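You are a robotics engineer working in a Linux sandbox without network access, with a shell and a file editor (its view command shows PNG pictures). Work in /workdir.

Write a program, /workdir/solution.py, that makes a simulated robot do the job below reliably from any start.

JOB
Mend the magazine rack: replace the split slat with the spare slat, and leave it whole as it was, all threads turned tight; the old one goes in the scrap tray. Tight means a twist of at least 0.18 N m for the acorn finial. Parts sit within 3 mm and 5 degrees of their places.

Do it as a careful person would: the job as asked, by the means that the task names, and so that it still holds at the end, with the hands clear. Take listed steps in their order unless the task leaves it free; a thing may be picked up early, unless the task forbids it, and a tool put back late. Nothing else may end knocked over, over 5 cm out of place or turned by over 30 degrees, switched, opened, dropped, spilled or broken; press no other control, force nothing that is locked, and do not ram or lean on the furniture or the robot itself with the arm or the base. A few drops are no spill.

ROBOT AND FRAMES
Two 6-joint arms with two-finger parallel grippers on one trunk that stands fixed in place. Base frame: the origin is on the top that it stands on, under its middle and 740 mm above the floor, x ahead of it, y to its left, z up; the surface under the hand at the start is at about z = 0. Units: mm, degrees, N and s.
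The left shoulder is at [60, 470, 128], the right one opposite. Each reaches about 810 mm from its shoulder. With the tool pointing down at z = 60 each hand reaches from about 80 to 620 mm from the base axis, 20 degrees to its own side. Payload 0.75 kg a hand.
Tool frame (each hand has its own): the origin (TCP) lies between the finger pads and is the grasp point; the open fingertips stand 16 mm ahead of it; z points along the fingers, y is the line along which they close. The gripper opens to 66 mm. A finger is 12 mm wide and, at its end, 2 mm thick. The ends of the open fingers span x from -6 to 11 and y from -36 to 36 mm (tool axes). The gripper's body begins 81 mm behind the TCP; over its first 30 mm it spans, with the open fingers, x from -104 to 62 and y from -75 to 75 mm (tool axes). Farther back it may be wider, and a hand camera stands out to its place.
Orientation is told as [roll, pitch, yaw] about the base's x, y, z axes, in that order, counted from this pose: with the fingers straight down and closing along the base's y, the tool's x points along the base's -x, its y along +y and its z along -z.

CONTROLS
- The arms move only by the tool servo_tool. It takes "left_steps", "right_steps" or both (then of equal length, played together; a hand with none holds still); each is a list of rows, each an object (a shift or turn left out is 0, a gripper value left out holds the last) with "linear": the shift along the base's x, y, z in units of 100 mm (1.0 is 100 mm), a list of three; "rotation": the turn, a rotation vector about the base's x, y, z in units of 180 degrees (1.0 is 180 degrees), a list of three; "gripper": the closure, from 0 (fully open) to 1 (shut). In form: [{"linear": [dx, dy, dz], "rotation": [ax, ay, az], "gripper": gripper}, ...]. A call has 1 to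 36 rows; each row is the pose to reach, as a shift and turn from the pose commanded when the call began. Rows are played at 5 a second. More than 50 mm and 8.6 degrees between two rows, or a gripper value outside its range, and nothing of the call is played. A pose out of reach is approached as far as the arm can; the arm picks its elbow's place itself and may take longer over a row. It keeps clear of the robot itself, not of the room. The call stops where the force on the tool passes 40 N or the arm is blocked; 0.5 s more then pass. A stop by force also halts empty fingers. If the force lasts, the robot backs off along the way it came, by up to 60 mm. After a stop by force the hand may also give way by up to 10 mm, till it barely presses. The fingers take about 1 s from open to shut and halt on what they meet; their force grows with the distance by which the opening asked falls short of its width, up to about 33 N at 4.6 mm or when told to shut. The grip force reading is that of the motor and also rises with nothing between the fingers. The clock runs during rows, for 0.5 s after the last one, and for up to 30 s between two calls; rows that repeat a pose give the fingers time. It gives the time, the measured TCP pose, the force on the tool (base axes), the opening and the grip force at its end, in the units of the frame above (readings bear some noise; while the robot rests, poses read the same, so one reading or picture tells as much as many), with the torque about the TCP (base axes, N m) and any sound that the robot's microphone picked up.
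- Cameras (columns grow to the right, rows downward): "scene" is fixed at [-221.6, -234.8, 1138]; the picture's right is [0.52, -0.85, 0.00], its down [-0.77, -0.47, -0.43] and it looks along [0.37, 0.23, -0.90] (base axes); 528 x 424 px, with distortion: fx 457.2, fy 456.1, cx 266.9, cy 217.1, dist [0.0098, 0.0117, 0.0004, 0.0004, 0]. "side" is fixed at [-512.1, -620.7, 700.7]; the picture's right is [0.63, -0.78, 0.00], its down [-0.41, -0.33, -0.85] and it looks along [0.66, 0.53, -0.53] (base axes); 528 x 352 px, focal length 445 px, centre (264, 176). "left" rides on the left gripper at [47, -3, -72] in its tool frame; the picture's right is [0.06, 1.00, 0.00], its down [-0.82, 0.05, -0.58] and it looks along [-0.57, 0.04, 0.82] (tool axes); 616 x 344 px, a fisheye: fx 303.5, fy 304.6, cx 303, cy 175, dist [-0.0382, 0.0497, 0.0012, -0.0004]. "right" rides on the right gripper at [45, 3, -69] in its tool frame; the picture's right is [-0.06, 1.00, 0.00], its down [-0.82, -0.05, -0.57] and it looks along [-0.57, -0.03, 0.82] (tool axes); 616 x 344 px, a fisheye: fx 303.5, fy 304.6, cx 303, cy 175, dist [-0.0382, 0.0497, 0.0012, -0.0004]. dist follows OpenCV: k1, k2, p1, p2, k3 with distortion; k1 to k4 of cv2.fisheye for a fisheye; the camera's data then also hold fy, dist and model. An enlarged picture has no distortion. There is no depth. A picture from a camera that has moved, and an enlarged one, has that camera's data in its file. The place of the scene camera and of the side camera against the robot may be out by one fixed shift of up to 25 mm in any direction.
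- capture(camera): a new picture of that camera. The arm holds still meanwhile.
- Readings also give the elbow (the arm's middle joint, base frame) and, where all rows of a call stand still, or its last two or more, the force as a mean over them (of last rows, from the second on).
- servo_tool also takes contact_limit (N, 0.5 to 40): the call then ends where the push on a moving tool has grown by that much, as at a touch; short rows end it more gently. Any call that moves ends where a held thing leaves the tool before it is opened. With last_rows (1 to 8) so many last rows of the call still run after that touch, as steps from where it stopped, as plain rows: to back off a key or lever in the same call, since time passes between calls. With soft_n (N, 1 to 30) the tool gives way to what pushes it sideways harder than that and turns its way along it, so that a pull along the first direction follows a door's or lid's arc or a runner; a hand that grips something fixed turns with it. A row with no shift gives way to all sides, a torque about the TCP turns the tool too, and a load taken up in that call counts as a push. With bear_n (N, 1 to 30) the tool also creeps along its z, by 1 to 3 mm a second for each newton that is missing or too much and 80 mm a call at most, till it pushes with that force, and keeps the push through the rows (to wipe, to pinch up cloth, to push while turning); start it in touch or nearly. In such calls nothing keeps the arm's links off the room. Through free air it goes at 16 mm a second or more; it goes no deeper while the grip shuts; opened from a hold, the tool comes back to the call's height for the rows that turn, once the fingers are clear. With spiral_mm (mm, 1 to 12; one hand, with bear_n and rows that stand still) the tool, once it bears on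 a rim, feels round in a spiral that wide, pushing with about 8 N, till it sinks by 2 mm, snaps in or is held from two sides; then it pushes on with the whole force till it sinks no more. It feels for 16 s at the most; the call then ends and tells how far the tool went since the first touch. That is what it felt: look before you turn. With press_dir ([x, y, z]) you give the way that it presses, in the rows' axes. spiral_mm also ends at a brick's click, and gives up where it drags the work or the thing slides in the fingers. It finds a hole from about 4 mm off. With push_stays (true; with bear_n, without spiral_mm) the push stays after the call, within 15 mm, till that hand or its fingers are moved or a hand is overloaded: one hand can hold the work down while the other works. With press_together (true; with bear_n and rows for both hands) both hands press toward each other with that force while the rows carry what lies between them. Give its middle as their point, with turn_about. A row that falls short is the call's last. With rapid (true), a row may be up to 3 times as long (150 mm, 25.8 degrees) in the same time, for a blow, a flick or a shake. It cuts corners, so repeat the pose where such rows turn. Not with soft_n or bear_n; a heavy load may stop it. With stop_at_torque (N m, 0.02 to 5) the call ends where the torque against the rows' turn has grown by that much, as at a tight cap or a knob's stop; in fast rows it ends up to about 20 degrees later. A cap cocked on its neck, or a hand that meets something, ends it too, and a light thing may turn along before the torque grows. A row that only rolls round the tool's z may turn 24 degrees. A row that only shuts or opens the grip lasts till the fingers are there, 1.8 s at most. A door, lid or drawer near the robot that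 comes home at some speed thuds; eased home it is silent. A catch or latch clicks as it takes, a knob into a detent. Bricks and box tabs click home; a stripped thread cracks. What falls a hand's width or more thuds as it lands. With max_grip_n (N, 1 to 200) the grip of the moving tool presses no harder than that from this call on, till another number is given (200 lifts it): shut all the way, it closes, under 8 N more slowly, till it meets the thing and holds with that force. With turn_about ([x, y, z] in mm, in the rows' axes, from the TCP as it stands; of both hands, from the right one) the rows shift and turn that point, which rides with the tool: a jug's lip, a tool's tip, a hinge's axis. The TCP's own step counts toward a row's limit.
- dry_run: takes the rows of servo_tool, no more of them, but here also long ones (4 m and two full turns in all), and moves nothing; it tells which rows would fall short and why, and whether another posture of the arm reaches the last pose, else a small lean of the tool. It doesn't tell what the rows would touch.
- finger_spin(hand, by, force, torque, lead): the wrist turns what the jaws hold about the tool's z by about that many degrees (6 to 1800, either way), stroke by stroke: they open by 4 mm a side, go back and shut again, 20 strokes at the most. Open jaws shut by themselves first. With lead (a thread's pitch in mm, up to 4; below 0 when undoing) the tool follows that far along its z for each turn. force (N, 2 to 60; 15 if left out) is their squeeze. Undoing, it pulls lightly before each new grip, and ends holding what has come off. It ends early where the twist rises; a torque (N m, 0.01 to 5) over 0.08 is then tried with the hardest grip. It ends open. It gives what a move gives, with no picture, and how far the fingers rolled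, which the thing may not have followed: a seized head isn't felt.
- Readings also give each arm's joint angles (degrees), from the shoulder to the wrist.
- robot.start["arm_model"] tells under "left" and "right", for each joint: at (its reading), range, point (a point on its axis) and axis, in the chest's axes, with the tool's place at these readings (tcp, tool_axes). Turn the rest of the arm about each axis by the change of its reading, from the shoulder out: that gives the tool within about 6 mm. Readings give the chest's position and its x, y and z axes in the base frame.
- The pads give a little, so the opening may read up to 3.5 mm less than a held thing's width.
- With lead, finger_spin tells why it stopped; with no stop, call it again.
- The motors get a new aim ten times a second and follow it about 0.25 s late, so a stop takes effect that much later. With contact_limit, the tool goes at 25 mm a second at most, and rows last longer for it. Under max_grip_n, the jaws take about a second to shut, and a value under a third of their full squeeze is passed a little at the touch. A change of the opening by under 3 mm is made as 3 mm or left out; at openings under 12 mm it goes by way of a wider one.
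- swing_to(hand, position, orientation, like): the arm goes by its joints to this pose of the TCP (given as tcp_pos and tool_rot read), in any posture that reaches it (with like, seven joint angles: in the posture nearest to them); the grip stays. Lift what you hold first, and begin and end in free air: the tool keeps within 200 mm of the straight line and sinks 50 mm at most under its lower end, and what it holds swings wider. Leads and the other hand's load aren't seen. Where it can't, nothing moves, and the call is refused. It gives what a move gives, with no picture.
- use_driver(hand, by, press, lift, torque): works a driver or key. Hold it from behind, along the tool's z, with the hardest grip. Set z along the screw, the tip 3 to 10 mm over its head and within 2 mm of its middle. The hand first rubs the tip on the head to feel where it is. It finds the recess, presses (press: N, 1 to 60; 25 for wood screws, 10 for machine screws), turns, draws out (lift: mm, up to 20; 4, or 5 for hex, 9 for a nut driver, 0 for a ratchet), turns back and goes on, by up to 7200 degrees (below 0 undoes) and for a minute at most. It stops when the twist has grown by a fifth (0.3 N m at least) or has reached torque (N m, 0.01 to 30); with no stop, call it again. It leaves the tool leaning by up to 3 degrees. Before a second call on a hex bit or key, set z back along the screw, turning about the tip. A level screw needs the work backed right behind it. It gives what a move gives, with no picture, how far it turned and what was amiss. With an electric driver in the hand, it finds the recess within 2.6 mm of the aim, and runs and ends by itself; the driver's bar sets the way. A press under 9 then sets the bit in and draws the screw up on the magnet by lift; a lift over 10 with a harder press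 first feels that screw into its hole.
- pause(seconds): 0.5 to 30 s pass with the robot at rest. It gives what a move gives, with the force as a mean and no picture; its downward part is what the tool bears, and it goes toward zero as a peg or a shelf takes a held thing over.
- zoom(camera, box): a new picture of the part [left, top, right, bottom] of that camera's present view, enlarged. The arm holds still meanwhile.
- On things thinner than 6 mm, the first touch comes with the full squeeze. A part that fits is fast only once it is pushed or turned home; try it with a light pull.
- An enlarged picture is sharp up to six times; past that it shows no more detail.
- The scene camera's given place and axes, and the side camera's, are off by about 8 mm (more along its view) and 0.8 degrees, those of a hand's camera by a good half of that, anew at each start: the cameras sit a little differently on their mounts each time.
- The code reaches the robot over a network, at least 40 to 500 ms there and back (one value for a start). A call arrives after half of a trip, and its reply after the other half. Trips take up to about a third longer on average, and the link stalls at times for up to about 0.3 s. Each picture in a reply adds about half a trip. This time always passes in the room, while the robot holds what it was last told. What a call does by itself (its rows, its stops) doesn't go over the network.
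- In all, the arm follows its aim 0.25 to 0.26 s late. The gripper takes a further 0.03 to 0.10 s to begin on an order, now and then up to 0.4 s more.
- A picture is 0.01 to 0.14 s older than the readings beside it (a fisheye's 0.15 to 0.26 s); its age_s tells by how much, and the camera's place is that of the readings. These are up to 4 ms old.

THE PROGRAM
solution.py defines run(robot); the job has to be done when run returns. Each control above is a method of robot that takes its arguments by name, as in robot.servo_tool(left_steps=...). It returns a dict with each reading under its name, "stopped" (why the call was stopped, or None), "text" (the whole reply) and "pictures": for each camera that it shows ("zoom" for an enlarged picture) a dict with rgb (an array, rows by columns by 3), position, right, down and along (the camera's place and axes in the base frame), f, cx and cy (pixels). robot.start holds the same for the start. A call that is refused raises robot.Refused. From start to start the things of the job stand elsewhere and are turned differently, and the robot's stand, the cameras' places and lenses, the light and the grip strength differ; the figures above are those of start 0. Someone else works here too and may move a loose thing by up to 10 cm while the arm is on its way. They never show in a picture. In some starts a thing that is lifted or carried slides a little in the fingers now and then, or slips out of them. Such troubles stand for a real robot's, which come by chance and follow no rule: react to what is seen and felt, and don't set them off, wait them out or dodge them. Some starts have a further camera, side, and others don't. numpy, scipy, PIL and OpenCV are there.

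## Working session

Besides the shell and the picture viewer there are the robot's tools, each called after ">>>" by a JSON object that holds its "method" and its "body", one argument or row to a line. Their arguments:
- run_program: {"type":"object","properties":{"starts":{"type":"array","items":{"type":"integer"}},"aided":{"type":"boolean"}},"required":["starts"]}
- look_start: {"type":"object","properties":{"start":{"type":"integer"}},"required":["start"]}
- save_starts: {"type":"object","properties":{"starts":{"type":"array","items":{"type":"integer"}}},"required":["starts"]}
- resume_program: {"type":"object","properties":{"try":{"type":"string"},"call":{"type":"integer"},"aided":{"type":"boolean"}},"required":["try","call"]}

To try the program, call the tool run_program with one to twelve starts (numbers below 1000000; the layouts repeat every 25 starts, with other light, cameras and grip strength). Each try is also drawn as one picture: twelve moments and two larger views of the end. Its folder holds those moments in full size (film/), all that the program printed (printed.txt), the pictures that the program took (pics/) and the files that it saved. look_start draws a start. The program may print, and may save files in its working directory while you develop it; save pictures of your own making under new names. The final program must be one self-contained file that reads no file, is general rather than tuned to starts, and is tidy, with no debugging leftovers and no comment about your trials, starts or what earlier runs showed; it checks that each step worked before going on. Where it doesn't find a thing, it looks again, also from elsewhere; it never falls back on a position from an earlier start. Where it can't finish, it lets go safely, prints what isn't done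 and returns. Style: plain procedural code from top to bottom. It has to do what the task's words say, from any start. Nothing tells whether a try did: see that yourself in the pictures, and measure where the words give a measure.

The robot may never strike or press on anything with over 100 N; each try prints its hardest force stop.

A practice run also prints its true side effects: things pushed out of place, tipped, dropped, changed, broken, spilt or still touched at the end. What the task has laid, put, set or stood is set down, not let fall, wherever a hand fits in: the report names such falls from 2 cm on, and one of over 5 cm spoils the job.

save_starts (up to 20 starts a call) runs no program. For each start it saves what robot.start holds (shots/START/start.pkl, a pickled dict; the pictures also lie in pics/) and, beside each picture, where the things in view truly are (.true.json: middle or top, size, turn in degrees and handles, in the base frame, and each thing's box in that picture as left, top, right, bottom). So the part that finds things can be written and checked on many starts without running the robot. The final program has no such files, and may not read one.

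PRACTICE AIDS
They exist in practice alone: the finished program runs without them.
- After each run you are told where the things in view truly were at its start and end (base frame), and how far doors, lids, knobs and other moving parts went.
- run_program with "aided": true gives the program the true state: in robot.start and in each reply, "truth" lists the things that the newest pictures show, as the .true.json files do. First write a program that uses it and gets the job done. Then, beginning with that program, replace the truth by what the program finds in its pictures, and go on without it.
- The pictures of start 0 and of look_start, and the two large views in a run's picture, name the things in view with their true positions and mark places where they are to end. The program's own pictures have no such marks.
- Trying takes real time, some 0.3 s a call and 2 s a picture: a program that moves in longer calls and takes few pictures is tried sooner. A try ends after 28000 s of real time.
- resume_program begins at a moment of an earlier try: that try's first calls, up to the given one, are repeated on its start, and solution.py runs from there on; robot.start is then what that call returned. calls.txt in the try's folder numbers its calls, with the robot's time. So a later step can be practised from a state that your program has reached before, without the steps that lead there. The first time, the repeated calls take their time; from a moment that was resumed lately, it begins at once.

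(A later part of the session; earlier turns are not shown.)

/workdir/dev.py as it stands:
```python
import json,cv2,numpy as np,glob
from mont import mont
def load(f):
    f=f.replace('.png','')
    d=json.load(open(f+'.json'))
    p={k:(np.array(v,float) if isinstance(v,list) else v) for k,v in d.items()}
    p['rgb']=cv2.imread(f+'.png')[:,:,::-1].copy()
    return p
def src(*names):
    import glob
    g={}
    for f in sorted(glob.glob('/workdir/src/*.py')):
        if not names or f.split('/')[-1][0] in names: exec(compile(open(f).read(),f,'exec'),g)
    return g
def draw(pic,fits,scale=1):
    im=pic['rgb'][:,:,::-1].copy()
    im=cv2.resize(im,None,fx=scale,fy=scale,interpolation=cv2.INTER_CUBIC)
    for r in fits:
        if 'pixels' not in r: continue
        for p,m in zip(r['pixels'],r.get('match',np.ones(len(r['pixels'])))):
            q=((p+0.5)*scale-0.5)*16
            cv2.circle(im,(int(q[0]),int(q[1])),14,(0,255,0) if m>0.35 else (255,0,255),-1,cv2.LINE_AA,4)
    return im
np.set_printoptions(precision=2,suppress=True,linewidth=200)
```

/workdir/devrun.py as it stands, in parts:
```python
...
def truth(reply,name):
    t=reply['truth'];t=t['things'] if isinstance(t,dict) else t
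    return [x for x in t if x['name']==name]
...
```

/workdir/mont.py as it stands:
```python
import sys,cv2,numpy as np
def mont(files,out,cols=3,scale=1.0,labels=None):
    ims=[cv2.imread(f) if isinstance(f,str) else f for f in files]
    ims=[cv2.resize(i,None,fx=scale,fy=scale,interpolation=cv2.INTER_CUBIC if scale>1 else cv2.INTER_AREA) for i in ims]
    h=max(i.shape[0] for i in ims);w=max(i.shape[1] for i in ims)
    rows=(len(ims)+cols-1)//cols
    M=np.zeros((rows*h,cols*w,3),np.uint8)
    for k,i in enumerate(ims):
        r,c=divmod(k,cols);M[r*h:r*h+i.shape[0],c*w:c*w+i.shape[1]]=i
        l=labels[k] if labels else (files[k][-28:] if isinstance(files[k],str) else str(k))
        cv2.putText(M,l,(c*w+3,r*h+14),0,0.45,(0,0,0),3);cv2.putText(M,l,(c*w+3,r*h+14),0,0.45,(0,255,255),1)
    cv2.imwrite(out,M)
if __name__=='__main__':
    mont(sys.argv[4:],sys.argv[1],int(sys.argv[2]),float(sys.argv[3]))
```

```bash
cd /workdir && ls runs/021_start4 | grep -v "^fit" ; ls runs/021_start4/pics | tail -5; head -c 1500 runs/021_start4/calls.txt; tail -3 runs/021_start4/truth.jsonl | cut -c1-1500
```

```text
calls.txt
fail.pkl
film
film.png
log.txt
pics
printed.txt
solution.py
step01.pkl
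step02.pkl
step03.pkl
step04.pkl
step05.pkl
step06.pkl
step07.pkl
step08.pkl
step09.pkl
step10.pkl
truth.jsonl
475_left.png
480_left.json
480_left.png
483_left.json
483_left.png
1 0.1 s capture
2 0.7 s capture
3 2.1 s swing_to
4 2.2 s capture
5 7.6 s servo_tool
6 7.7 s capture
7 10.6 s servo_tool
8 10.7 s capture
9 13.7 s servo_tool
10 13.8 s capture
11 16.1 s servo_tool
12 16.2 s capture
13 19.6 s servo_tool
14 20.4 s swing_to
15 20.6 s capture
16 27.3 s servo_tool
17 27.4 s capture
18 30.3 s servo_tool
19 30.4 s capture
20 33.5 s servo_tool
21 33.5 s capture
22 35.9 s servo_tool
23 35.9 s capture
24 38.9 s servo_tool
25 44.3 s servo_tool
26 44.4 s capture
27 46.4 s servo_tool
28 46.5 s capture
29 52.5 s servo_tool
30 57.9 s servo_tool
31 58.0 s capture
32 61.5 s servo_tool
33 61.6 s capture
34 62.1 s zoom
35 64.1 s servo_tool
36 68.5 s servo_tool
37 69.5 s servo_tool
38 70.5 s servo_tool
39 71.5 s servo_tool
40 71.5 s capture
41 73.3 s servo_tool
42 74.3 s servo_tool
43 75.3 s servo_tool
44 75.4 s capture
45 77.1 s servo_tool
46 77.3 s capture
47 78.7 s servo_tool
48 80.1 s servo_tool
49 81.5 s servo_tool
50 82.7 s servo_tool
51 82.8 s capture
52 84.2 s servo_tool
53 85.6 s servo_tool
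54 87.0 s servo_tool
55 88.5 s servo_tool
56 88.5 s capture
57 89.6 s servo_tool
58 91.0 s servo_tool
59 92.6 s servo_tool
60 92.7 s capture
61 94.0 s servo_tool
62 96.9 s servo_tool
63 97.0 s capture
64 99.0 s servo_tool
65 100.0 s servo_tool
66 102.4 s servo_tool
67 103.8 s servo_tool
68 107.3 s servo_tool
69 108.7 s servo_tool
70 112.3 s servo_tool
71 113.7 s servo_tool
72 117.3 s servo_tool
73 118.5 s servo_tool
74 122.1 s servo_tool
75 123.5 s servo_tool
76 127.0[433, 176, [["ash slat", [203.0, -19.0, 56.0], -90.0, 0], ["ash slat", [203.0, -19.0, 81.0], -90.0, 0], ["spare slat", [203.0, -19.0, 106.0], 90.0, 0], ["ash slat", [406.0, 139.0, 12.0], -90.0, 0], ["ash slat", [288.0, 366.0, 12.0], 0.0, 0], ["ash slat", [372.0, 440.0, 12.0], 0.0, 0], ["top rail", [467.0, 225.0, 8.0], -90.0, 0], ["acorn finial", [383.0, 321.0, 19.0], 56.0, 0], ["acorn finial", [312.0, -324.0, 19.0], -71.0, 0], ["split slat", [128.0, 241.0, 16.0], 180.0, 0], ["magazine rack", [266.0, -19.0, 125.0], -90.0, 0], ["carpenter pencil", [539.0, 407.0, 4.0], -84.0, 0], ["scrap tray", [130.0, 217.0, 18.0], -90.0, 0], ["leaflet", [475.0, -359.0, 133.0], -93.0, 0]]]
[434, 179, [["ash slat", [203.0, -19.0, 56.0], -90.0, 0], ["ash slat", [203.0, -19.0, 81.0], -90.0, 0], ["spare slat", [203.0, -19.0, 106.0], 90.0, 0], ["ash slat", [406.0, 139.0, 12.0], -90.0, 0], ["ash slat", [288.0, 366.0, 12.0], 0.0, 0], ["ash slat", [372.0, 440.0, 12.0], 0.0, 0], ["top rail", [467.0, 225.0, 8.0], -90.0, 0], ["acorn finial", [383.0, 321.0, 19.0], 56.0, 0], ["acorn finial", [312.0, -324.0, 19.0], -71.0, 0], ["split slat", [128.0, 241.0, 16.0], 180.0, 0], ["magazine rack", [266.0, -19.0, 125.0], -90.0, 0], ["carpenter pencil", [539.0, 407.0, 4.0], -84.0, 0], ["scrap tray", [130.0, 217.0, 18.0], -90.0, 0], ["leaflet", [475.0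, -359.0, 133.0], -93.0, 0]]]
[435, 179, [["ash slat", [203.0, -19.0, 56.0], -90.0, 0], ["ash slat", [203.0, -19.0, 81.0], -90.0, 0], ["spare slat", [203.0, -19.0, 106.0], 90.0, 0], ["ash slat", [406.0, 139.0, 12.0], -90.0, 0], ["ash slat", [288.0, 366.0, 12.0], 0.0, 0], ["ash slat", [372.0, 440.0, 12.0], 0.0, 0], ["top rail", [467.0, 225.0, 8.0], -90.0, 0], ["acorn finial", [383.0, 321.0, 19.0], 56.0, 0], ["acorn finial", [312.0, -324.0, 19.0], -71.0, 0], ["split slat", [128.0, 241.0, 16.0], 180.0, 0], ["magazine rack", [266.0, -19.0, 125.0], -90.0, 0], ["carpenter pencil", [539.0, 407.0, 4.0], -84.0, 0], ["scrap tray", [130.0, 217.0, 18.0], -90.0, 0], ["leaflet", [475.0, -359.0, 133.0], -93.0, 0]]]
```

```bash
cd /workdir && sed -n 405,425p runs/021_start17/log.txt | cut -c1-220; sed -n 424,436p runs/021_start9/log.txt | cut -c1-220; sed -n 318,330p runs/021_start4/log.txt | cut -c1-220
```

```text
  see 167 left camera f303 rack share 0.68 n 148 step [ 1.05  1.29 -0.33  0.03 -0.06  0.13] sur 1.4 sd [0.38 0.41 0.55 0.09 0.11 0.12] 
  see 168 left camera f303 leaflet share 0.00 n 0 step [0. 0. 0. 0. 0. 0.] sur 0.0 sd [1.09 1.03 0.97 0.15 0.15 0.23] REJECTED
  see 169 left camera f303 level 3 slat share 0.68 n 81 step [ 3.18  3.92 -0.02 -0.   -0.02  0.07] sur 0.4 sd [0.32 1.45 0.62 0.15 0.16 0.21] 
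   place level 3 slat [331.12 263.89] 0.07416009744577816 0.0 0.9803238180757036
mv 693 l [331.  358.9 110.4] err [ 0.5  0.9 -0.1] [-0.  -0.3  0.4] dq [-0.1 -0.2  0.2 -0.1 -0.3  0.2] F [1.1, 0.6, 4.5] o 34.7  
  see 170 left camera f303 level 3 slat share 0.52 n 72 step [ 2.31 -0.56  0.15 -0.03 -0.03  0.07] sur 0.5 sd [0.16 1.54 0.65 0.18 0.18 0.11] 
   there level 3 slat 0.0 0.646851563682923
mv 695 l [333.1 358.4  55.4] err [1.  0.5 0.2] [-0.   0.1  0.1] dq [-0.2  0.2 -0.2  0.   0.2 -0.1] F [1.7, -0.6, 4.4] o 34.7  
  see 171 left camera f303 level 3 slat share 0.55 n 57 step [ 0.2   1.46  0.16 -0.03 -0.    0.  ] sur 0.6 sd [0.18 0.61 0.58 0.18 0.18 0.1 ] 
   there level 3 slat -94.0 0.397922695399477
  see 172 left camera f303 level 3 slat share 0.48 n 71 step [-6.54 -3.47  0.04  0.01 -0.    0.13] sur 0.6 sd [0.15 4.   0.56 0.18 0.19 0.09] 
   place level 3 slat [333.74 170.55] 0.12485969140073 -106.0 0.24364993431103918
  see 173 left camera f303 level 3 slat share 0.43 n 31 step [ 0.09  5.75 -0.04 -0.    0.    0.12] sur 0.5 sd [0.39 5.24 0.68 0.18 0.19 0.22] 
   place level 3 slat [333.85 170.26] 0.24763387513618926 -6.0 0.2664451716611018
  see 174 left camera f303 level 3 slat share 0.41 n 55 step [-6.41  0.72 -0.05 -0.02  0.01  0.19] sur 0.6 sd [0.21 3.08 0.59 0.18 0.19 0.12] 
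   place level 3 slat [333.87 170.73] 0.18602475142571215 -66.0 0.2912889079978833
  see 175 left camera f303 level 3 slat share 0.43 n 31 step [-0.02  5.51 -0.04 -0.    0.    0.06] sur 0.5 sd [0.39 5.24 0.68 0.18 0.19 0.22] 
   place level 3 slat [333.85 170.2 ] 0.24826532272744875 -6.0 0.2666922736053283
  see 176 left camera f303 level 3 slat share 0.46 n 58 step [-6.66 -0.12  0.09  0.02 -0.    0.09] sur 0.6 sd [0.11 9.84 0.57 0.18 0.19 0.12] 
   place level 3 slat [333.61 183.85] 0.0855578370166207 -140.0 0.1830046206435117
  see 177 left camera f303 level 3 slat share 0.43 n 34 step [ 0.18  3.41 -0.03 -0.    0.    0.16] sur 0.3 sd [0.35 6.56 0.66 0.18 0.19 0.2 ] 
=== STEP 12 fit_slat ('left', 'level 4 slat', 4) call 441 clock 842.3
mv 849 l [404.1 167.  110.4] err [ 0.9 -0.5 -0.3] [-0.1  0.2  0.1] dq [-0.1  0.2 -0.2  0.2  0.  -0.1] F [1.3, 0.4, 4.5] o 34.7  
  see 178 left camera f303 level 4 slat share 0.53 n 34 step [ 0.07 -0.79  0.04 -0.01 -0.    0.01] sur 0.1 sd [0.21 2.17 0.64 0.17 0.18 0.22] 
   there level 4 slat -2.0 0.5590498229936482
mv 852 l [404.2 166.3  55.4] err [ 0.7  0.6 -0.8] [0.1 0.3 0.1] dq [-0.2  0.3 -0.3  0.1  0.3 -0. ] F [1.1, -1.2, 4.1] o 34.7  
  see 179 left camera f303 level 4 slat share 0.54 n 45 step [-0.01  0.13  0.09 -0.   -0.    0.03] sur 0.1 sd [0.11 2.16 0.59 0.17 0.18 0.13] 
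   there level 4 slat -8.0 0.48242278130581745
mv 854 l [404.2 166.4  20.4] err [ 0.6  1.1 -0.7] [0.1 0.2 0.2] dq [-0.2  0.1 -0.   0.   0.1  0.1] F [1.1, -0.7, 5.2] o 34.7  
  see 180 left camera f303 level 4 slat share 0.55 n 50 step [-0.19 -0.43  0.16 -0.01 -0.    0.11] sur 0.4 sd [0.08 2.47 0.43 0.17 0.18 0.1 ] 
   there level 4 slat -66.0 0.5279676087023779
  see 181 left camera f303 level 4 slat share 0.41 n 68 step [-0.37  3.19 -0.13 -0.03  0.02 -0.3 ] sur 0.5 sd [0.16 1.61 0.42 0.17 0.18 0.1 ] 
   place level 4 slat [403.61  87.2 ] -0.29291862003782976 -4.0 0.558082523626777
  see 182 left camera f303 level 4 slat share 0.29 n 40 step [ 3.61  2.4  -0.11 -0.01 -0.    1.95] sur 0.9 sd [0.27 1.62 0.51 0.17 0.18 0.15] 
mv 633 r [ 133.7 -317.5   59.9] err [ 0.2 -0.3  0.4] [0.2 0.  0.4] dq [-0.1 -0.1  0.   0.   0.1 -0.6] F [-0.6, 0.3, -8.2] o 10.9  
  see 116 right camera f303 spare slat share 0.57 n 53 step [ 0.09 -2.27 -1.06 -0.48  0.14 -0.04] sur 1.0 sd [0.19 1.23 0.52 0.29 0.98 0.09] 
mv 642 r [ 236.  -426.1   90.2] err [ 1.6 -1.2  0.1] [-0.1  0.1 -0.5] dq [-0.3  0.3 -0.2 -0.1 -0.1  0.3] F [0.3, -0.1, 5.2] o 10.9  
  see 117 right camera f303 spare slat share 0.72 n 63 step [-0.03 -1.95  1.23  0.69 -0.09  0.01] sur 1.1 sd [0.17 0.29 0.62 0.38 0.96 0.08] 
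mv 644 r [ 236.  -424.5   33.9] err [ 0.2 -0.8  0.9] [-0.1 -0.2 -0.2] dq [-0.2 -0.3 -0.  -0.1  0.1  0.1] F [1.8, -1.1, 5.7] o 10.9  
mv 646 r [ 236.  -424.5   15.9] err [ 0.1 -0.6  3.6] [ 0.  -0.3 -0. ] dq [-0.2 -1.  -0.2 -0.3  0.9  0.3] F [1.8, -1.1, 6.4] o 10.9  
mv 649 r [ 235.9 -425.1   73.6] err [ 1.2 -0.9  4.1] [-0.  -0.2  0.3] dq [-0.3 -0.4 -0.6 -0.2  0.9 -0.2] F [0.5, 0.0, -7.5] o 34.9  
  see 118 right camera f303 spare slat share 0.66 n 56 step [ 0.38 -0.21  0.04 -0.01 -0.01 -0.08] sur 0.2 sd [0.13 2.34 0.67 0.19 0.2  0.12] 
   there spare slat 62.0 0.3816551960861454
  see 119 right camera f303 spare slat share 0.65 n 83 step [-3.62 -8.47 -0.   -0.02 -0.   -0.13] sur 0.8 sd [0.11 2.97 0.62 0.19 0.2  0.1 ] 
   place spare slat [ 236.56 -298.36] -0.12464401565483937 62.0 0.38194420829845166
  see 120 right camera f303 spare slat share 0.54 n 75 step [-0.03 -7.86 -0.04 -0.01  0.   -0.01] sur 0.7 sd [0.19 2.38 0.64 0.19 0.2  0.11] 
   place spare slat [ 236.54 -298.15] -0.1307865336130306 8.0 0.46679566743282175
```

```bash
cd /workdir && python3 mont.py v/a.png 2 1.0 runs/021_start17/fit170.jpg runs/021_start17/fit171.jpg runs/021_start9/fit179.jpg runs/021_start9/fit180.jpg runs/021_start4/fit118.jpg runs/021_start4/fit163.jpg
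```

```text
(no output)
```

View /workdir/v/a.png

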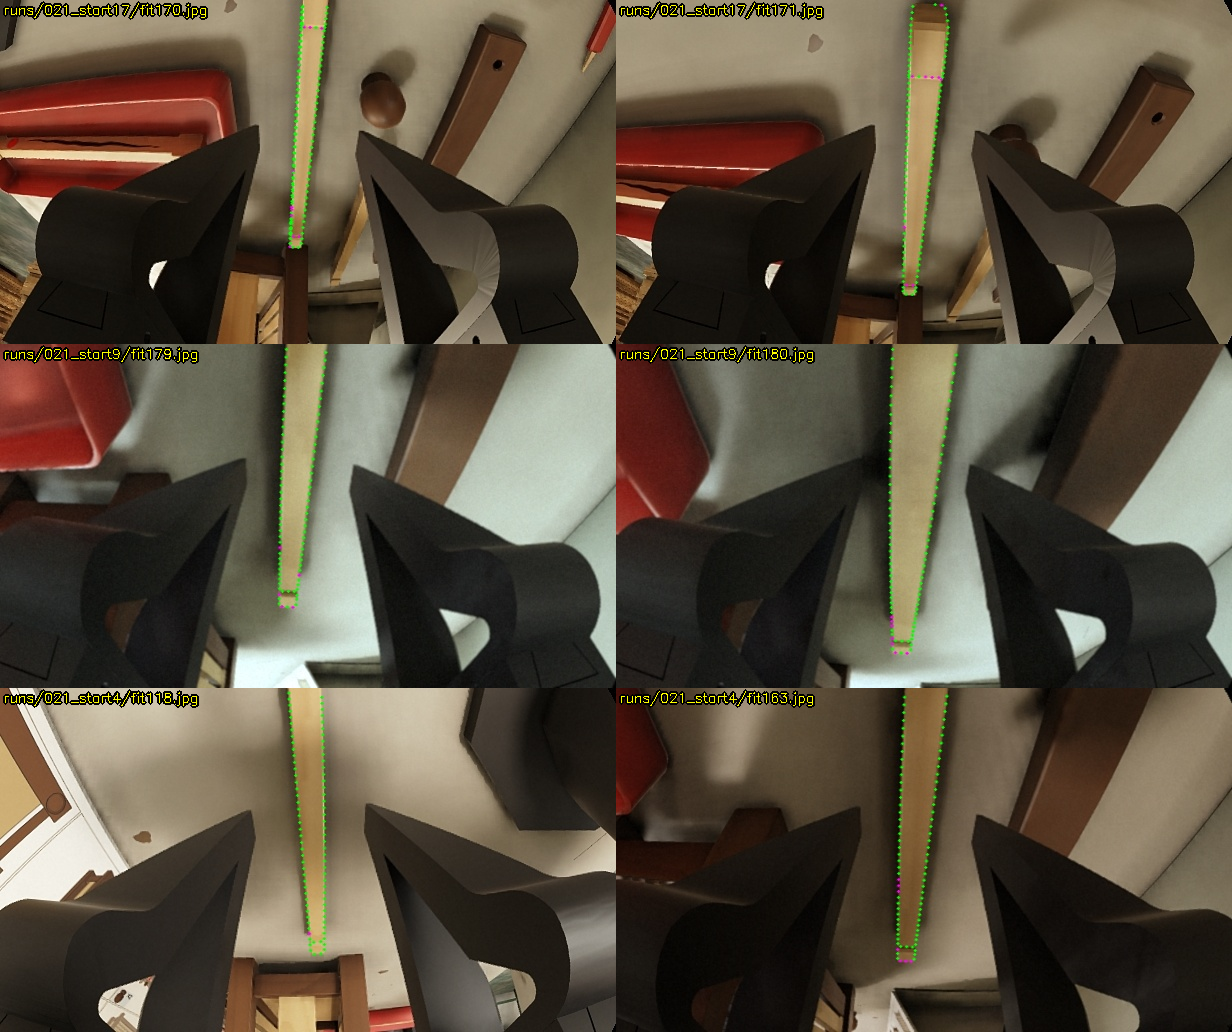

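```bash
cd /workdir && cat > tr.py <<'E'
import json,sys
run,name=sys.argv[1:3]; last=None
for l in open(run+'/truth.jsonl'):
    c,n,t=json.loads(l)
    now=[x[1:] for x in t if x[0]==name]
    if now and now!=last: print(c,n,now); last=now
E
for s in 4 9 17 21; do echo == $s; python3 tr.py runs/021_start$s "scrap tray"; grep "STEP" runs/021_start$s/log.txt | awk '{printf "%s:%s ", $3, $(NF-2)}'; echo; done; grep -n "STEP 9" -A22 runs/021_start9/log.txt | cut -c1-200
```

```text
== 4
5 4 [[[130.0, 210.0, 18.0], -90.0, 0]]
316 98 [[[130.0, 217.0, 18.0], -90.0, 0]]
1:0 2:34 3:60 4:142 5:231 6:250 7:265 8:283 9:300 10:317 11:402 
== 9
1 0 [[[180.0, 210.0, 18.0], -90.0, 0]]
354 103 [[[180.0, 210.0, 17.0], -90.0, 0]]
355 103 [[[180.0, 217.0, 18.0], -90.0, 0]]
356 103 [[[180.0, 218.0, 18.0], -90.0, 0]]
1:0 2:34 3:71 4:170 5:260 6:284 7:303 8:321 9:338 10:356 11:403 12:441 
== 17
1 0 [[[130.0, 260.0, 18.0], -90.0, 0]]
320 118 [[[130.0, 260.0, 17.0], -90.0, 0]]
321 118 [[[129.0, 268.0, 18.0], -90.0, 0]]
322 118 [[[129.0, 269.0, 18.0], -90.0, 0]]
1:0 2:34 3:58 4:144 5:234 6:256 7:271 8:289 9:306 10:322 11:370 
== 21
1 0 [[[130.0, 260.0, 18.0], -90.0, 0]]
305 146 [[[130.0, 260.0, 17.0], -90.0, 0]]
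306 146 [[[130.0, 267.0, 18.0], -90.0, 0]]
307 146 [[[130.0, 268.0, 18.0], -90.0, 0]]
1:0 2:34 3:60 4:128 5:196 6:215 7:230 8:246 9:261 10:307 
277:=== STEP 9 scrap_slat (2,) call 338 clock 675.4
278-mv 684 l [198.9  -8.  154.2] err [-0.1 -1.2 -2.3] [ 0.2  0.1 -0.1] dq [ 0.1  0.4 -0.3 -0.   0.1 -0.1] F [0.2, -1.0, 4.3] o 34.7  
279-  see 099 left camera f303 rack share 0.59 n 133 step [-0.51  0.11  0.35  0.01 -0.01  0.07] sur 0.9 sd [0.21 0.64 0.32 0.12 0.09 0.08] 
280-mv 687 l [198.6  -8.  114.2] err [ 0.2 -0.2 -3.6] [ 0.4  0.2 -0.1] dq [-0.1  0.5 -0.1  0.2  0.1 -0.2] F [0.4, -0.5, 3.6] o 34.7  
281-mv 688 l [198.6  -8.  114.2] err [-0.1  0.2 -4.2] [ 0.5  0.2 -0.1] dq [-0.   0.5 -0.   0.1  0.1 -0.2] F [5.1, -12.9, -1.3] o 34.7  
282-mv 689 l [198.6  -8.  114.2] err [ 0.4  1.3 -0.6] [-0.1 -0.   0.3] dq [-0.1 -0.2  0.5 -0.  -0.4  0.2] F [4.6, -11.8, -1.7] o 34.7  
283-  see 100 left camera f303 rack share 0.62 n 130 step [ 0.26 -0.1   0.03 -0.    0.   -0.02] sur 0.6 sd [0.18 0.59 0.28 0.11 0.09 0.06] 
284-mv 697 l [198.9  -6.5 255.6] err [ 0.4  0.7 -1.4] [-0.2 -0.   0.2] dq [-0.1 -0.4  0.9  0.  -0.7  0.1] F [-4.9, 13.7, -7.4] o 10.9  
285-  see 101 left camera f303 rack share 0.55 n 64 step [ 0.06  0.09 -0.39  0.    0.06 -0.  ] sur 0.9 sd [0.41 0.69 0.4  0.12 0.1  0.21] 
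286-mv 702 l [185.6 234.3 224.2] err [-1.   2.1 -1.7] [-0.4 -0.5  0.3] dq [-0.  -0.8  1.  -0.1 -0.9  0.1] F [1.8, -1.5, 3.9] o 10.9  
287-  see 102 left camera f303 tray share 0.60 n 39 step [-3.58  0.62 -0.66  0.05  0.03  0.26] sur 1.4 sd [0.44 2.18 0.59 0.2  0.21 0.36] 
288-   there tray 0.0 0.16858711020138703
289-mv 706 l [186.  237.5  94.2] err [-2.3 -0.6  1.5] [-0.1 -0.4 -0.2] dq [ 0.6 -0.5  0.1 -0.2 -0.   0.5] F [0.6, -0.1, 4.7] o 10.9  
290-  see 103 left camera f303 split slat share 0.75 n 58 step [ 0.01  0.21  0.13 -0.35  0.01 -0.06] sur 0.3 sd [0.15 2.08 0.49 0.4  0.96 0.09] 
291-mv 708 l [185.7 237.5  38.1] err [ 0.9 -0.8  0. ] [-0.2 -0.  -0.2] dq [-0.1  0.1 -0.1  0.1 -0.1 -0.4] F [-0.4, -0.3, 4.2] o 10.9  
292-mv 711 l [185.7 237.5  20.1] err [ 0.3 -0.9  4.7] [-0.4 -0.  -0.1] dq [-0.1 -0.7 -0.2  0.2  0.7 -0.2] F [1.4, 2.5, 22.1] o 10.9  
293-mv 714 l [185.7 235.2  77.5] err [-0.1  0.3  3.9] [-0.6 -0.3 -0.1] dq [-0.1 -0.9  0.1  0.1  0.2 -0.2] F [0.4, -0.8, -7.0] o 34.7  
294-SAVED step09 clock 714.0
295-   at call 356
296-=== STEP 10 fit_slat ('right', 'spare slat', 2) call 356 clock 714.0
297-mv 720 r [ 343.5 -359.7  110.4] err [-2.2  1.2 -2.2] [ 0.1 -0.  -0.1] dq [ 0.3 -0.2  0.7  0.2 -0.6  0.2] F [0.1, 0.6, 4.5] o 34.3  
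298-  see 104 right camera f303 spare slat share 0.56 n 36 step [ 0.31 -0.46  0.01 -0.   -0.   -0.04] sur 0.1 sd [0.2  5.25 0.73 0.19 0.2  0.23] 
299-   there spare slat -6.0 0.5761372685196245
```

```bash
cd /workdir && grep -n "STEP 11" -A14 runs/021_start17/log.txt | cut -c1-200; grep -n "STEP 8" -A20 runs/021_start17/log.txt | grep mv | cut -c1-200; tail -30 runs/021_start21/log.txt | cut -c1-260
```

```text
379:=== STEP 11 fit_slat ('left', 'level 3 slat', 3) call 370 clock 661.8
380-mv 668 l [331.3 359.6 110.4] err [-2.2  1.   1.9] [-0.1 -0.2 -0.3] dq [-0.1 -0.7  0.3 -0.   0.2 -0.3] F [1.3, -0.3, 5.2] o 34.7  
381-  see 157 left camera f303 level 3 slat share 0.48 n 65 step [ 1.89 -1.23  0.15 -0.02 -0.03  0.06] sur 0.5 sd [0.17 1.41 0.65 0.18 0.18 0.12] 
382-   there level 3 slat 0.0 0.6439037254223456
383-mv 670 l [333.  358.4  55.4] err [-0.3 -0.7  1.2] [-0.3 -0.   0. ] dq [-0.1 -0.2  0.   0.4  0.2 -0.2] F [1.2, -0.7, 4.6] o 34.7  
384-  see 158 left camera f303 level 3 slat share 0.54 n 55 step [ 0.39  0.51  0.17 -0.03 -0.01 -0.05] sur 0.5 sd [0.19 0.79 0.58 0.17 0.18 0.11] 
385-   there level 3 slat -104.0 0.2750933851258687
386-  see 159 left camera f303 level 3 slat share 0.53 n 81 step [-6.43  0.03  0.17 -0.03 -0.01  0.06] sur 0.6 sd [0.17 0.67 0.5  0.16 0.18 0.09] 
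387-   place level 3 slat [333.71 160.02] 0.05762903119074395 -104.0 0.27624265917648494
388-  see 160 left camera f303 level 3 slat share 0.38 n 26 step [ 0.1   2.39 -0.02 -0.   -0.    0.1 ] sur 0.2 sd [0.5  5.87 0.68 0.18 0.19 0.28] 
389-   place level 3 slat [333.83 156.39] 0.15497590685270998 -6.0 0.1885077076462599
390-  see 161 left camera f303 level 3 slat share 0.46 n 62 step [-6.49 -0.1   0.06  0.02 -0.    0.03] sur 0.6 sd [ 0.12 11.44  0.57  0.18  0.19  0.11] 
391-   place level 3 slat [333.62 167.88] 0.025284200786000393 -140.0 0.2106064980509333
392-  see 162 left camera f303 level 3 slat share 0.39 n 27 step [ 0.16  0.56 -0.02 -0.   -0.    0.11] sur 0.1 sd [0.47 7.65 0.67 0.18 0.19 0.26] 
393-   place level 3 slat [333.81 156.44] 0.13511485253790864 -12.0 0.2498724120310866
257-mv 532 l [185.4 -12.1 179. ] err [-0.9 -0.3 -1.6] [0.2 0.  0.3] dq [ 0.2  0.1  0.  -0.2 -0.   0.5] F [2.4, -2.6, 4.2] o 34.7  
259-mv 534 l [185. -12. 139.] err [-0.8 -0.1 -0.8] [ 0.1  0.  -0.3] dq [ 0.1  0.1  0.   0.1 -0.  -0.2] F [0.1, -1.3, 3.9] o 34.7  
261-mv 540 l [185.2 -11.6 253.4] err [-0.6  0.6 -2.7] [ 0.2  0.2 -0. ] dq [-0.  -0.   0.5  0.1 -0.2 -0.1] F [-4.2, 13.0, -7.0] o 10.8  
263-mv 546 l [332.  276.4  88. ] err [ 2.1  0.2 -0.5] [ 0.  -0.2 -0.1] dq [-0.1  0.3 -0.2 -0.1 -0.2 -0.2] F [-1.3, 0.8, 3.2] o 10.8  
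265-mv 548 l [332.  276.4  32.2] err [1.2 0.4 1.6] [-0.2 -0.1 -0.1] dq [-0.3 -0.1 -0.2  0.2  0.2 -0.5] F [0.8, 0.0, 4.4] o 10.8  
266-mv 550 l [332.  276.4  14.2] err [1.3 0.5 3.7] [-0.2 -0.1  0.1] dq [-0.3 -0.5 -0.3  0.   0.6 -0. ] F [0.0, 1.1, 12.7] o 10.8  
267-mv 553 l [337.4 277.4  73.1] err [-0.2  0.8  1.6] [-0.  -0.2 -0.1] dq [-0.1 -0.4  0.1 -0.1  0.1 -0.1] F [1.4, -0.6, -7.5] o 34.7  
mv 724 r [ 132.7 -332.6   55.4] err [ 1.1 -0.2  3.6] [-0.  -0.3 -0.3] dq [-0.1 -0.7 -0.4 -0.3  0.8  0.6] F [1.2, -0.7, 6.4] o 34.3  
mv 725 r [ 132.7 -332.6   55.4] err [ 1.  -0.3  3.5] [-0.  -0.3 -0.3] dq [-0.1 -0.7 -0.4 -0.3  0.8  0.6] F [0.6, -0.4, 4.5] o 34.3  
mv 726 r [ 132.7 -332.6   55.4] err [ 0.7 -0.4  3.4] [-0.1 -0.3 -0.3] dq [-0.  -0.7 -0.4 -0.4  0.8  0.7] F [0.9, -0.2, 5.2] o 34.3  
mv 728 r [ 132.7 -332.6   55.4] err [ 0.5 -0.5  3.2] [-0.1 -0.2 -0.3] dq [-0.1 -0.6 -0.3 -0.3  0.8  0.6] F [0.3, -0.2, 3.7] o 34.3  
  see 148 right camera f303 spare slat share 0.66 n 55 step [-0.23  0.55  0.05  0.01  0.    0.06] sur 0.3 sd [0.1  2.06 0.58 0.18 0.18 0.12] 
   there spare slat 2.0 0.6366099212318659
mv 730 r [ 132.2 -332.6   20.4] err [ 6.   1.6 33.6] [ 0.4 -1.4 -0.8] dq [-0.3 -6.7 -3.6 -2.3  8.5  3.7] F [1.5, 0.7, 4.6] o 34.3  
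mv 731 r [ 132.2 -332.6   20.4] err [ 5.3 -0.4 35.7] [ 0.2 -1.4 -0.8] dq [-0.4 -7.4 -3.6 -2.6  9.3  4. ] F [1.9, -0.1, 4.8] o 34.3 fell short ?
Traceback (most recent call last):
  File "/workdir/devrun.py", line 72, in drive
    try: G['mend'](w); print('DONE clock',w['reading']['clock'])
         ~~~~~~~~~^^^
  File "/workdir/src/i_job.py", line 90, in mend
    fit_slat(world, "right", "spare slat", split)
    ~~~~~~~~^^^^^^^^^^^^^^^^^^^^^^^^^^^^^^^^^^^^^
  File "/workdir/devrun.py", line 65, in g
    r=f(world,*a)
  File "/workdir/src/i_job.py", line 56, in fit_slat
    along = take_from_bench(world, hand, name)
  File "/workdir/src/h_skills.py", line 199, in take_from_bench
    if come_down_on(world, hand, name, grip_on(name, hand, along)) and close_on(world, hand, name):
       ~~~~~~~~~~~~^^^^^^^^^^^^^^^^^^^^^^^^^^^^^^^^^^^^^^^^^^^^^^^
  File "/workdir/src/h_skills.py", line 183, in come_down_on
    reach(world, hand, raised(planned @ grip, height), step=12, within=2)
    ~~~~~^^^^^^^^^^^^^^^^^^^^^^^^^^^^^^^^^^^^^^^^^^^^^^^^^^^^^^^^^^^^^^^^
  File "/workdir/src/e_motion.py", line 152, in reach
    raise RuntimeError(f"the {hand} arm could not move on: {stopped}")
RuntimeError: the right arm could not move on: fell short

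SAVED fail clock 731.4
```

```bash
cd /workdir && python3 mont.py v/a.png 2 1.0 runs/021_start9/fit102.jpg runs/021_start9/fit103.jpg runs/021_start4/fit097.jpg runs/021_start4/fit098.jpg; python3 tr.py runs/021_start9 "split slat" | tail -8;  python3 tr.py runs/021_start4 "split slat" | tail -6; grep -n "STEP 9" -A18 runs/021_start4/log.txt | cut -c1-200 | tail -11; grep -n "tray" runs/021_start9/log.txt | cut -c1-200
```

```text
347 100 [[[204.0, -23.0, 247.0], -90.0, 1]]
349 101 [[[178.0, 232.0, 214.0], 180.0, 1]]
351 102 [[[177.0, 233.0, 87.0], 180.0, 1]]
352 102 [[[176.0, 233.0, 87.0], 180.0, 1]]
353 103 [[[180.0, 232.0, 30.0], 180.0, 1]]
354 103 [[[179.0, 232.0, 16.0], 180.0, 0]]
355 103 [[[179.0, 239.0, 16.0], 180.0, 0]]
356 103 [[[178.0, 240.0, 16.0], 180.0, 0]]
310 96 [[[126.0, 233.0, 219.0], -180.0, 1]]
312 97 [[[128.0, 236.0, 86.0], 180.0, 0]]
313 97 [[[128.0, 236.0, 85.0], 180.0, 0]]
314 98 [[[128.0, 235.0, 30.0], 180.0, 1]]
315 98 [[[128.0, 234.0, 16.0], 180.0, 0]]
316 98 [[[128.0, 241.0, 16.0], 180.0, 0]]
260-mv 574 l [136.8 235.  222.6] err [-1.7  0.6  3.7] [-0.7 -0.2  0.1] dq [ 0.1 -0.8 -0.1  0.2  0.1  0.3] F [2.1, -1.5, 3.7] o 10.9  
261-  see 097 left camera f303 tray share 0.50 n 39 step [-2.03  0.78 -0.84  0.08  0.04 -0.12] sur 1.3 sd [0.46 2.78 0.61 0.19 0.2  0.32] 
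262-   there tray 0.0 0.29773534442249094
263-mv 577 l [137.2 236.4  92.5] err [-0.   1.1  0.3] [-0.1 -0.1 -0.1] dq [-0.1 -0.3  0.2 -0.   0.  -0.2] F [1.3, -0.7, 4.7] o 10.9  
264-  see 098 left camera f303 split slat share 0.73 n 56 step [ 0.01  0.16 -0.49 -0.38  0.    0.05] sur 0.4 sd [0.15 2.06 0.4  0.35 0.96 0.08] 
265-mv 579 l [137.  236.4  36.9] err [ 1.1 -0.3 -0.4] [-0.1 -0.   0.1] dq [-0.2  0.1 -0.1  0.1 -0.1 -0.2] F [1.9, -1.9, 3.9] o 10.9  
266-mv 581 l [137.  236.4  18.9] err [ 1.3 -1.2  4.1] [-0.2  0.1 -0.2] dq [-0.2 -0.4 -0.6 -0.1  0.9 -0.2] F [-0.3, 2.9, 15.0] o 10.9  
267-mv 584 l [138.4 232.8  76.9] err [0.2 0.1 2.6] [-0.4 -0.4  0.3] dq [-0.  -0.7  0.1 -0.1  0.   0.4] F [1.1, 0.0, -5.9] o 34.9  
268-SAVED step09 clock 583.6
269-   at call 317
270-=== STEP 10 fit_slat ('right', 'spare slat', 2) call 317 clock 583.6
38:  see 024 left camera f303 tray share 0.73 n 252 step [-5.49  5.53 -1.87  0.16  0.03  0.3 ] sur 1.5 sd [0.29 0.31 0.72 0.21 0.26 0.14] 
39:   place tray [172.47 208.42] -89.6811998889867 0.0 0.7799767845626653
287:  see 102 left camera f303 tray share 0.60 n 39 step [-3.58  0.62 -0.66  0.05  0.03  0.26] sur 1.4 sd [0.44 2.18 0.59 0.2  0.21 0.36] 
288:   there tray 0.0 0.16858711020138703
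```

View /workdir/v/a.png

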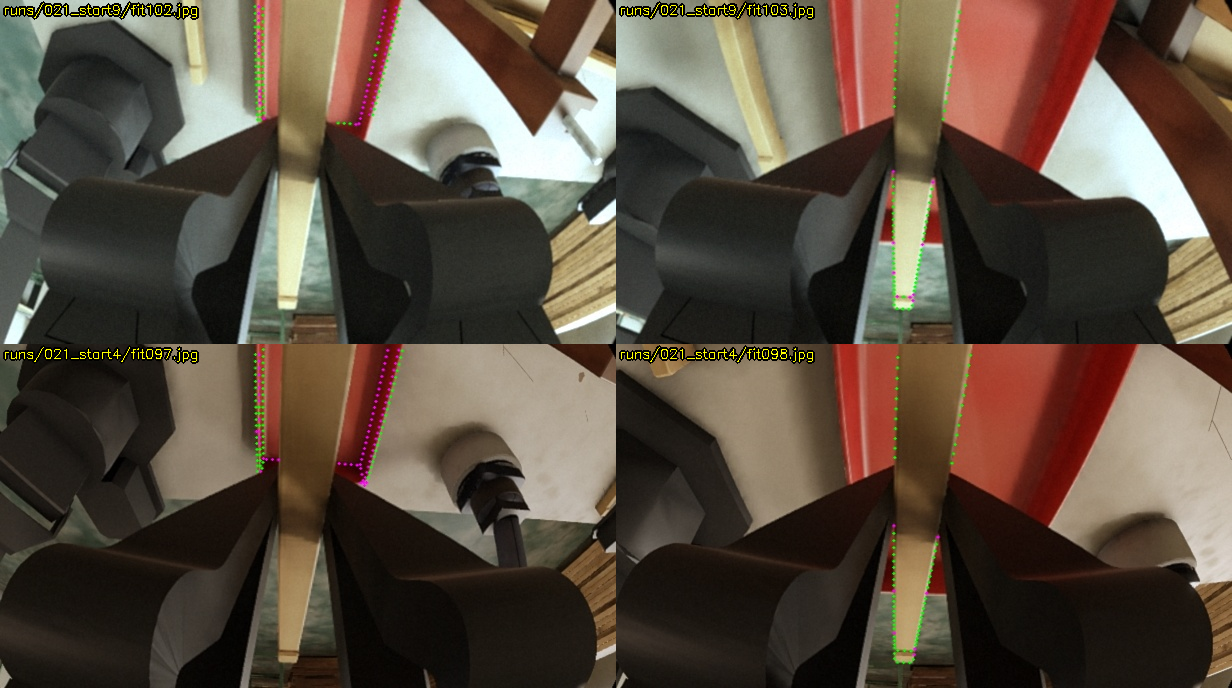

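```bash
cd /workdir
cat > solution.py <<'E'
import sys; sys.path.insert(0,'/workdir')
import devrun,pickle,numpy as np
G=devrun.G
def run(robot):
    w=G['new_world'](robot)
    hand='right'
    first=w['command'][hand]
    def rows(poses):
        return [{"linear": list((row[:3, 3] - first[:3, 3]) / 100),"rotation": list(G['turn_of'](row[:3, :3] @ first[:3, :3].T) / 180)} for row in poses]
    out=[]
    n=0
    for bearing in (0,60):
      for yaw_rel in (0,45,90,135,-45,-90,-135):
        for lean in (0,15):
          for z in (20,):
            b=np.radians(bearing)
            rs=list(range(300,99,-10))
            poses=[G['tool_pose']((60+r*np.cos(b),-470+r*np.sin(b),z),bearing+yaw_rel,lean) for r in rs]
            r=robot.dry_run(right_steps=rows(poses))
            if n<4: print({k:v for k,v in r.items()})
            n+=1
            out.append((bearing,yaw_rel,lean,z,rs,r['text']))
    pickle.dump(out,open('dry.pkl','wb'))
E
```

```text
(no output)
```

>>> {"method": "run_program", "body": {
  "starts": [21]
}}

```text
start 21: the program ran to its end; ended at 11 s after 28 calls; force stops 0; side effects: none; picture: runs/022_start21/film.png
truly, at the start (base frame, mm): ash slat middle [78.0, -50.0, 56.0], turned -90.0 degrees; ash slat middle [78.0, -50.0, 81.0], turned -90.0 degrees; spare slat middle [106.0, -330.0, 12.0], turned -11.0 degrees; ash slat middle [78.0, -50.0, 131.0], turned -90.0 degrees; ash slat middle [78.0, -50.0, 156.0], turned -90.0 degrees; top rail middle [78.0, -50.0, 204.0], turned -90.0 degrees; acorn finial middle [78.0, 86.0, 231.0], turned -90.0 degrees; acorn finial middle [78.0, -186.0, 231.0], turned -90.0 degrees; split slat middle [78.0, -50.0, 106.0], turned -90.0 degrees; scrap top [130.0, 260.0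, 4.0], turned -90.0 degrees; leaflet middle [384.0, -330.0, 133.0], turned -79.0 degrees; magazine rack middle [141.0, -50.0, 125.0], turned -90.0 degrees; carpenter pencil middle [539.0, 457.0, 4.0], turned -84.0 degrees; scrap tray middle [130.0, 260.0, 18.0], turned -90.0 degrees
truly, at the end (base frame, mm): ash slat middle [78.0, -50.0, 56.0], turned -90.0 degrees; ash slat middle [78.0, -50.0, 81.0], turned -90.0 degrees; spare slat middle [106.0, -330.0, 12.0], turned -11.0 degrees; ash slat middle [78.0, -50.0, 131.0], turned -90.0 degrees; ash slat middle [78.0, -50.0, 156.0], turned -90.0 degrees; top rail middle [78.0, -50.0, 204.0], turned -90.0 degrees; acorn finial middle [78.0, 86.0, 231.0], turned -90.0 degrees; acorn finial middle [78.0, -186.0, 231.0], turned -90.0 degrees; split slat middle [78.0, -50.0, 106.0], turned -90.0 degrees; scrap top [130.0, 260.0, 4.0], turned -90.0 degrees; leaflet middle [384.0, -330.0, 133.0], turned -79.0 degrees; magazine rack middle [141.0, -50.0, 125.0], turned -90.0 degrees; carpenter pencil middle [539.0, 457.0, 4.0], turned -84.0 degrees; scrap tray middle [130.0, 260.0, 18.0], turned -90.0 degrees
{'stopped': None, 'text': "right hand would fall short: row 18, 19, 20, 21 (row 18: the arm would meet the robot's body; short by 10.0 mm and 0.0 degrees; no clear posture reaches the last pose from here)", 'right hand would fall short': "row 18, 19, 20, 21 (row 18: the arm would meet the robot's body; short by 10.0 mm and 0.0 degrees; no clear posture reaches the last pose from here)", 'pictures': {}}
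{'stopped': None, 'text': "right hand would fall short: row 13, 14, 15, 16, 17, 18, 19, 20, 21 (row 13: the arm would meet the robot's body; short by 8.0 mm and 0.0 degrees; no clear posture reaches the last pose from here)", 'right hand would fall short': "row 13, 14, 15, 16, 17, 18, 19, 20, 21 (row 13: the arm would meet the robot's body; short by 8.0 mm and 0.0 degrees; no clear posture reaches the last pose from here)", 'pictures': {}}
{'stopped': None, 'text': "right hand would fall short: row 15, 16, 17, 18, 19, 20, 21 (row 15: the arm would meet the robot's body; short by 13.0 mm and 0.0 degrees; no clear posture reaches the last pose from here)", 'right hand would fall short': "row 15, 16, 17, 18, 19, 20, 21 (row 15: the arm would meet the robot's body; short by 13.0 mm and 0.0 degrees; no clear posture reaches the last pose from here)", 'pictures': {}}
{'stopped': None, 'text': "right hand would fall short: row 14, 15, 16, 17, 18, 19, 20, 21 (row 14: the arm would meet the robot's body; short by 10.0 mm and 0.0 degrees; no clear posture reaches the last pose from here)", 'right hand would fall short': "row 14, 15, 16, 17, 18, 19, 20, 21 (row 14: the arm would meet the robot's body; short by 10.0 mm and 0.0 degrees; no clear posture reaches the last pose from here)", 'pictures': {}}
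```

```bash
cd /workdir && cat > t26.py <<'E'
import pickle,re,numpy as np,sys
sys.path.insert(0,'.')
import devrun
G=devrun.G
w=pickle.load(open('runs/021_start21/fail.pkl','rb'))
for b,yr,lean,z,rs,t in pickle.load(open('runs/022_start21/dry.pkl','rb')):
    m=re.search(r'row (\d+): ([^;]*); short by ([\d.]+)',t)
    if not m: print(b,yr,lean,t); continue
    r=rs[int(m[1])-1]+float(m[3])
    T=G['tool_pose']((60+r*np.cos(np.radians(b)),-470+r*np.sin(np.radians(b)),z),b+yr,lean)
    pts=G['carry'](T,G['hand_points'](66))
    rad=np.hypot(pts[:,0]-60,pts[:,1]+470)
    k=rad.argmin()
    print(b,yr,lean,'r',r,m[2],'wrist',np.round(G['wrist_places'](w,'right',T)),'room %.0f'%G['room'](G['FIXTURES'],T,G['hand_points'](66)),'min rad %.0f z %.0f'%(rad[k],pts[k,2]))
T=G['located'](w,'right'); print(T, G['wrist_places'](w,'right',T), G['room'](G['FIXTURES'],T,G['hand_points'](34)), w['angles']['right'])
print(G['located'](w,'spare slat'))
E
python3 t26.py
```

```text
0 0 0 r 140.0 the arm would meet the robot's body wrist [  0. 168.   0.] room 1 min rad 76 z 120
0 0 15 r 188.0 the arm would meet the robot's body wrist [  0. 161.   0.] room 24 min rad 89 z 237
0 45 0 r 173.0 the arm would meet the robot's body wrist [  0. 196.  45.] room 17 min rad 102 z 132
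0 45 15 r 180.0 the arm would meet the robot's body wrist [-14. 171.  59.] room 12 min rad 85 z 120
0 90 0 r 172.0 the arm would meet the robot's body wrist [  0. 195.  90.] room 14 min rad 97 z 132
0 90 15 r 174.0 the arm would meet the robot's body wrist [-17. 201. 107.] room 9 min rad 98 z 136
0 135 0 r 174.0 the arm would meet the robot's body wrist [  0. 197. 135.] room 23 min rad 99 z 165
0 135 15 r 162.0 the arm would meet the robot's body wrist [-10. 219. 145.] room 21 min rad 94 z 125
0 -45 0 r 175.0 the arm would meet the robot's body wrist [  0. 198. -45.] room 17 min rad 103 z 132
0 -45 15 r 183.0 the arm would meet the robot's body wrist [ 14. 173. -59.] room 14 min rad 88 z 120
0 -90 0 r 174.0 the arm would meet the robot's body wrist [  0. 197. -90.] room 14 min rad 99 z 132
0 -90 15 r 171.0 the arm would meet the robot's body wrist [  17.  198. -107.] room 9 min rad 95 z 136
0 -135 0 r 171.0 the arm would meet the robot's body wrist [   0.  194. -135.] room 20 min rad 96 z 165
0 -135 15 r 161.0 the arm would meet the robot's body wrist [  10.  218. -145.] room 20 min rad 94 z 125
60 0 0 r 140.0 the arm would meet the robot's body wrist [ 60. 168.   0.] room 1 min rad 76 z 120
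60 0 15 r 189.0 the arm would meet the robot's body wrist [ 60. 162.   0.] room 25 min rad 90 z 237
60 45 0 r 163.0 the arm would meet the robot's body wrist [ 60. 187.  45.] room 14 min rad 92 z 132
60 45 15 r 178.0 the arm would meet the robot's body wrist [ 45. 169.  60.] room 10 min rad 83 z 120
60 90 0 r 175.0 the arm would meet the robot's body wrist [ 60. 198.  90.] room 14 min rad 100 z 132
60 90 15 r 175.0 the arm would meet the robot's body wrist [ 44. 201. 106.] room 10 min rad 99 z 136
60 135 0 r 397.0 joint 6 at its end (1 is at the shoulder) wrist [ 60. 408. 135.] room 146 min rad 309 z 165
60 135 15 r 388.0 joint 6 at its end (1 is at the shoulder) wrist [ 55. 435. 140.] room 164 min rad 314 z 125
60 -45 0 r 178.0 the arm would meet the robot's body wrist [ 60. 200. -45.] room 17 min rad 106 z 132
60 -45 15 r 185.0 the arm would meet the robot's body wrist [ 74. 175. -59.] room 16 min rad 90 z 120
60 -90 0 r 175.0 the arm would meet the robot's body wrist [ 60. 198. -90.] room 14 min rad 100 z 132
60 -90 15 r 183.0 the arm would meet the robot's body wrist [  76.  208. -106.] room 16 min rad 107 z 136
60 -135 0 r 161.0 the arm would meet the robot's body wrist [  60.  185. -135.] room 15 min rad 88 z 165
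60 -135 15 r 149.0 the arm would meet the robot's body wrist [  71.  207. -146.] room 8 min rad 83 z 125
[[   0.95   -0.2    -0.23  137.52]
 [  -0.19   -0.98    0.06 -332.95]
 [  -0.24   -0.01   -0.97   56.12]
 [   0.      0.      0.      1.  ]] (np.float64(45.599955285044054), np.float64(214.70438131955797), np.float64(122.7466292609663)) 8.24736 [  46.58  -24.12  150.34   10.75   62.61 -132.86]
[[   0.19   -0.98    0.    110.6 ]
 [   0.98    0.19   -0.   -328.45]
 [  -0.      0.      1.     12.41]
 [   0.      0.      0.      1.  ]]
```

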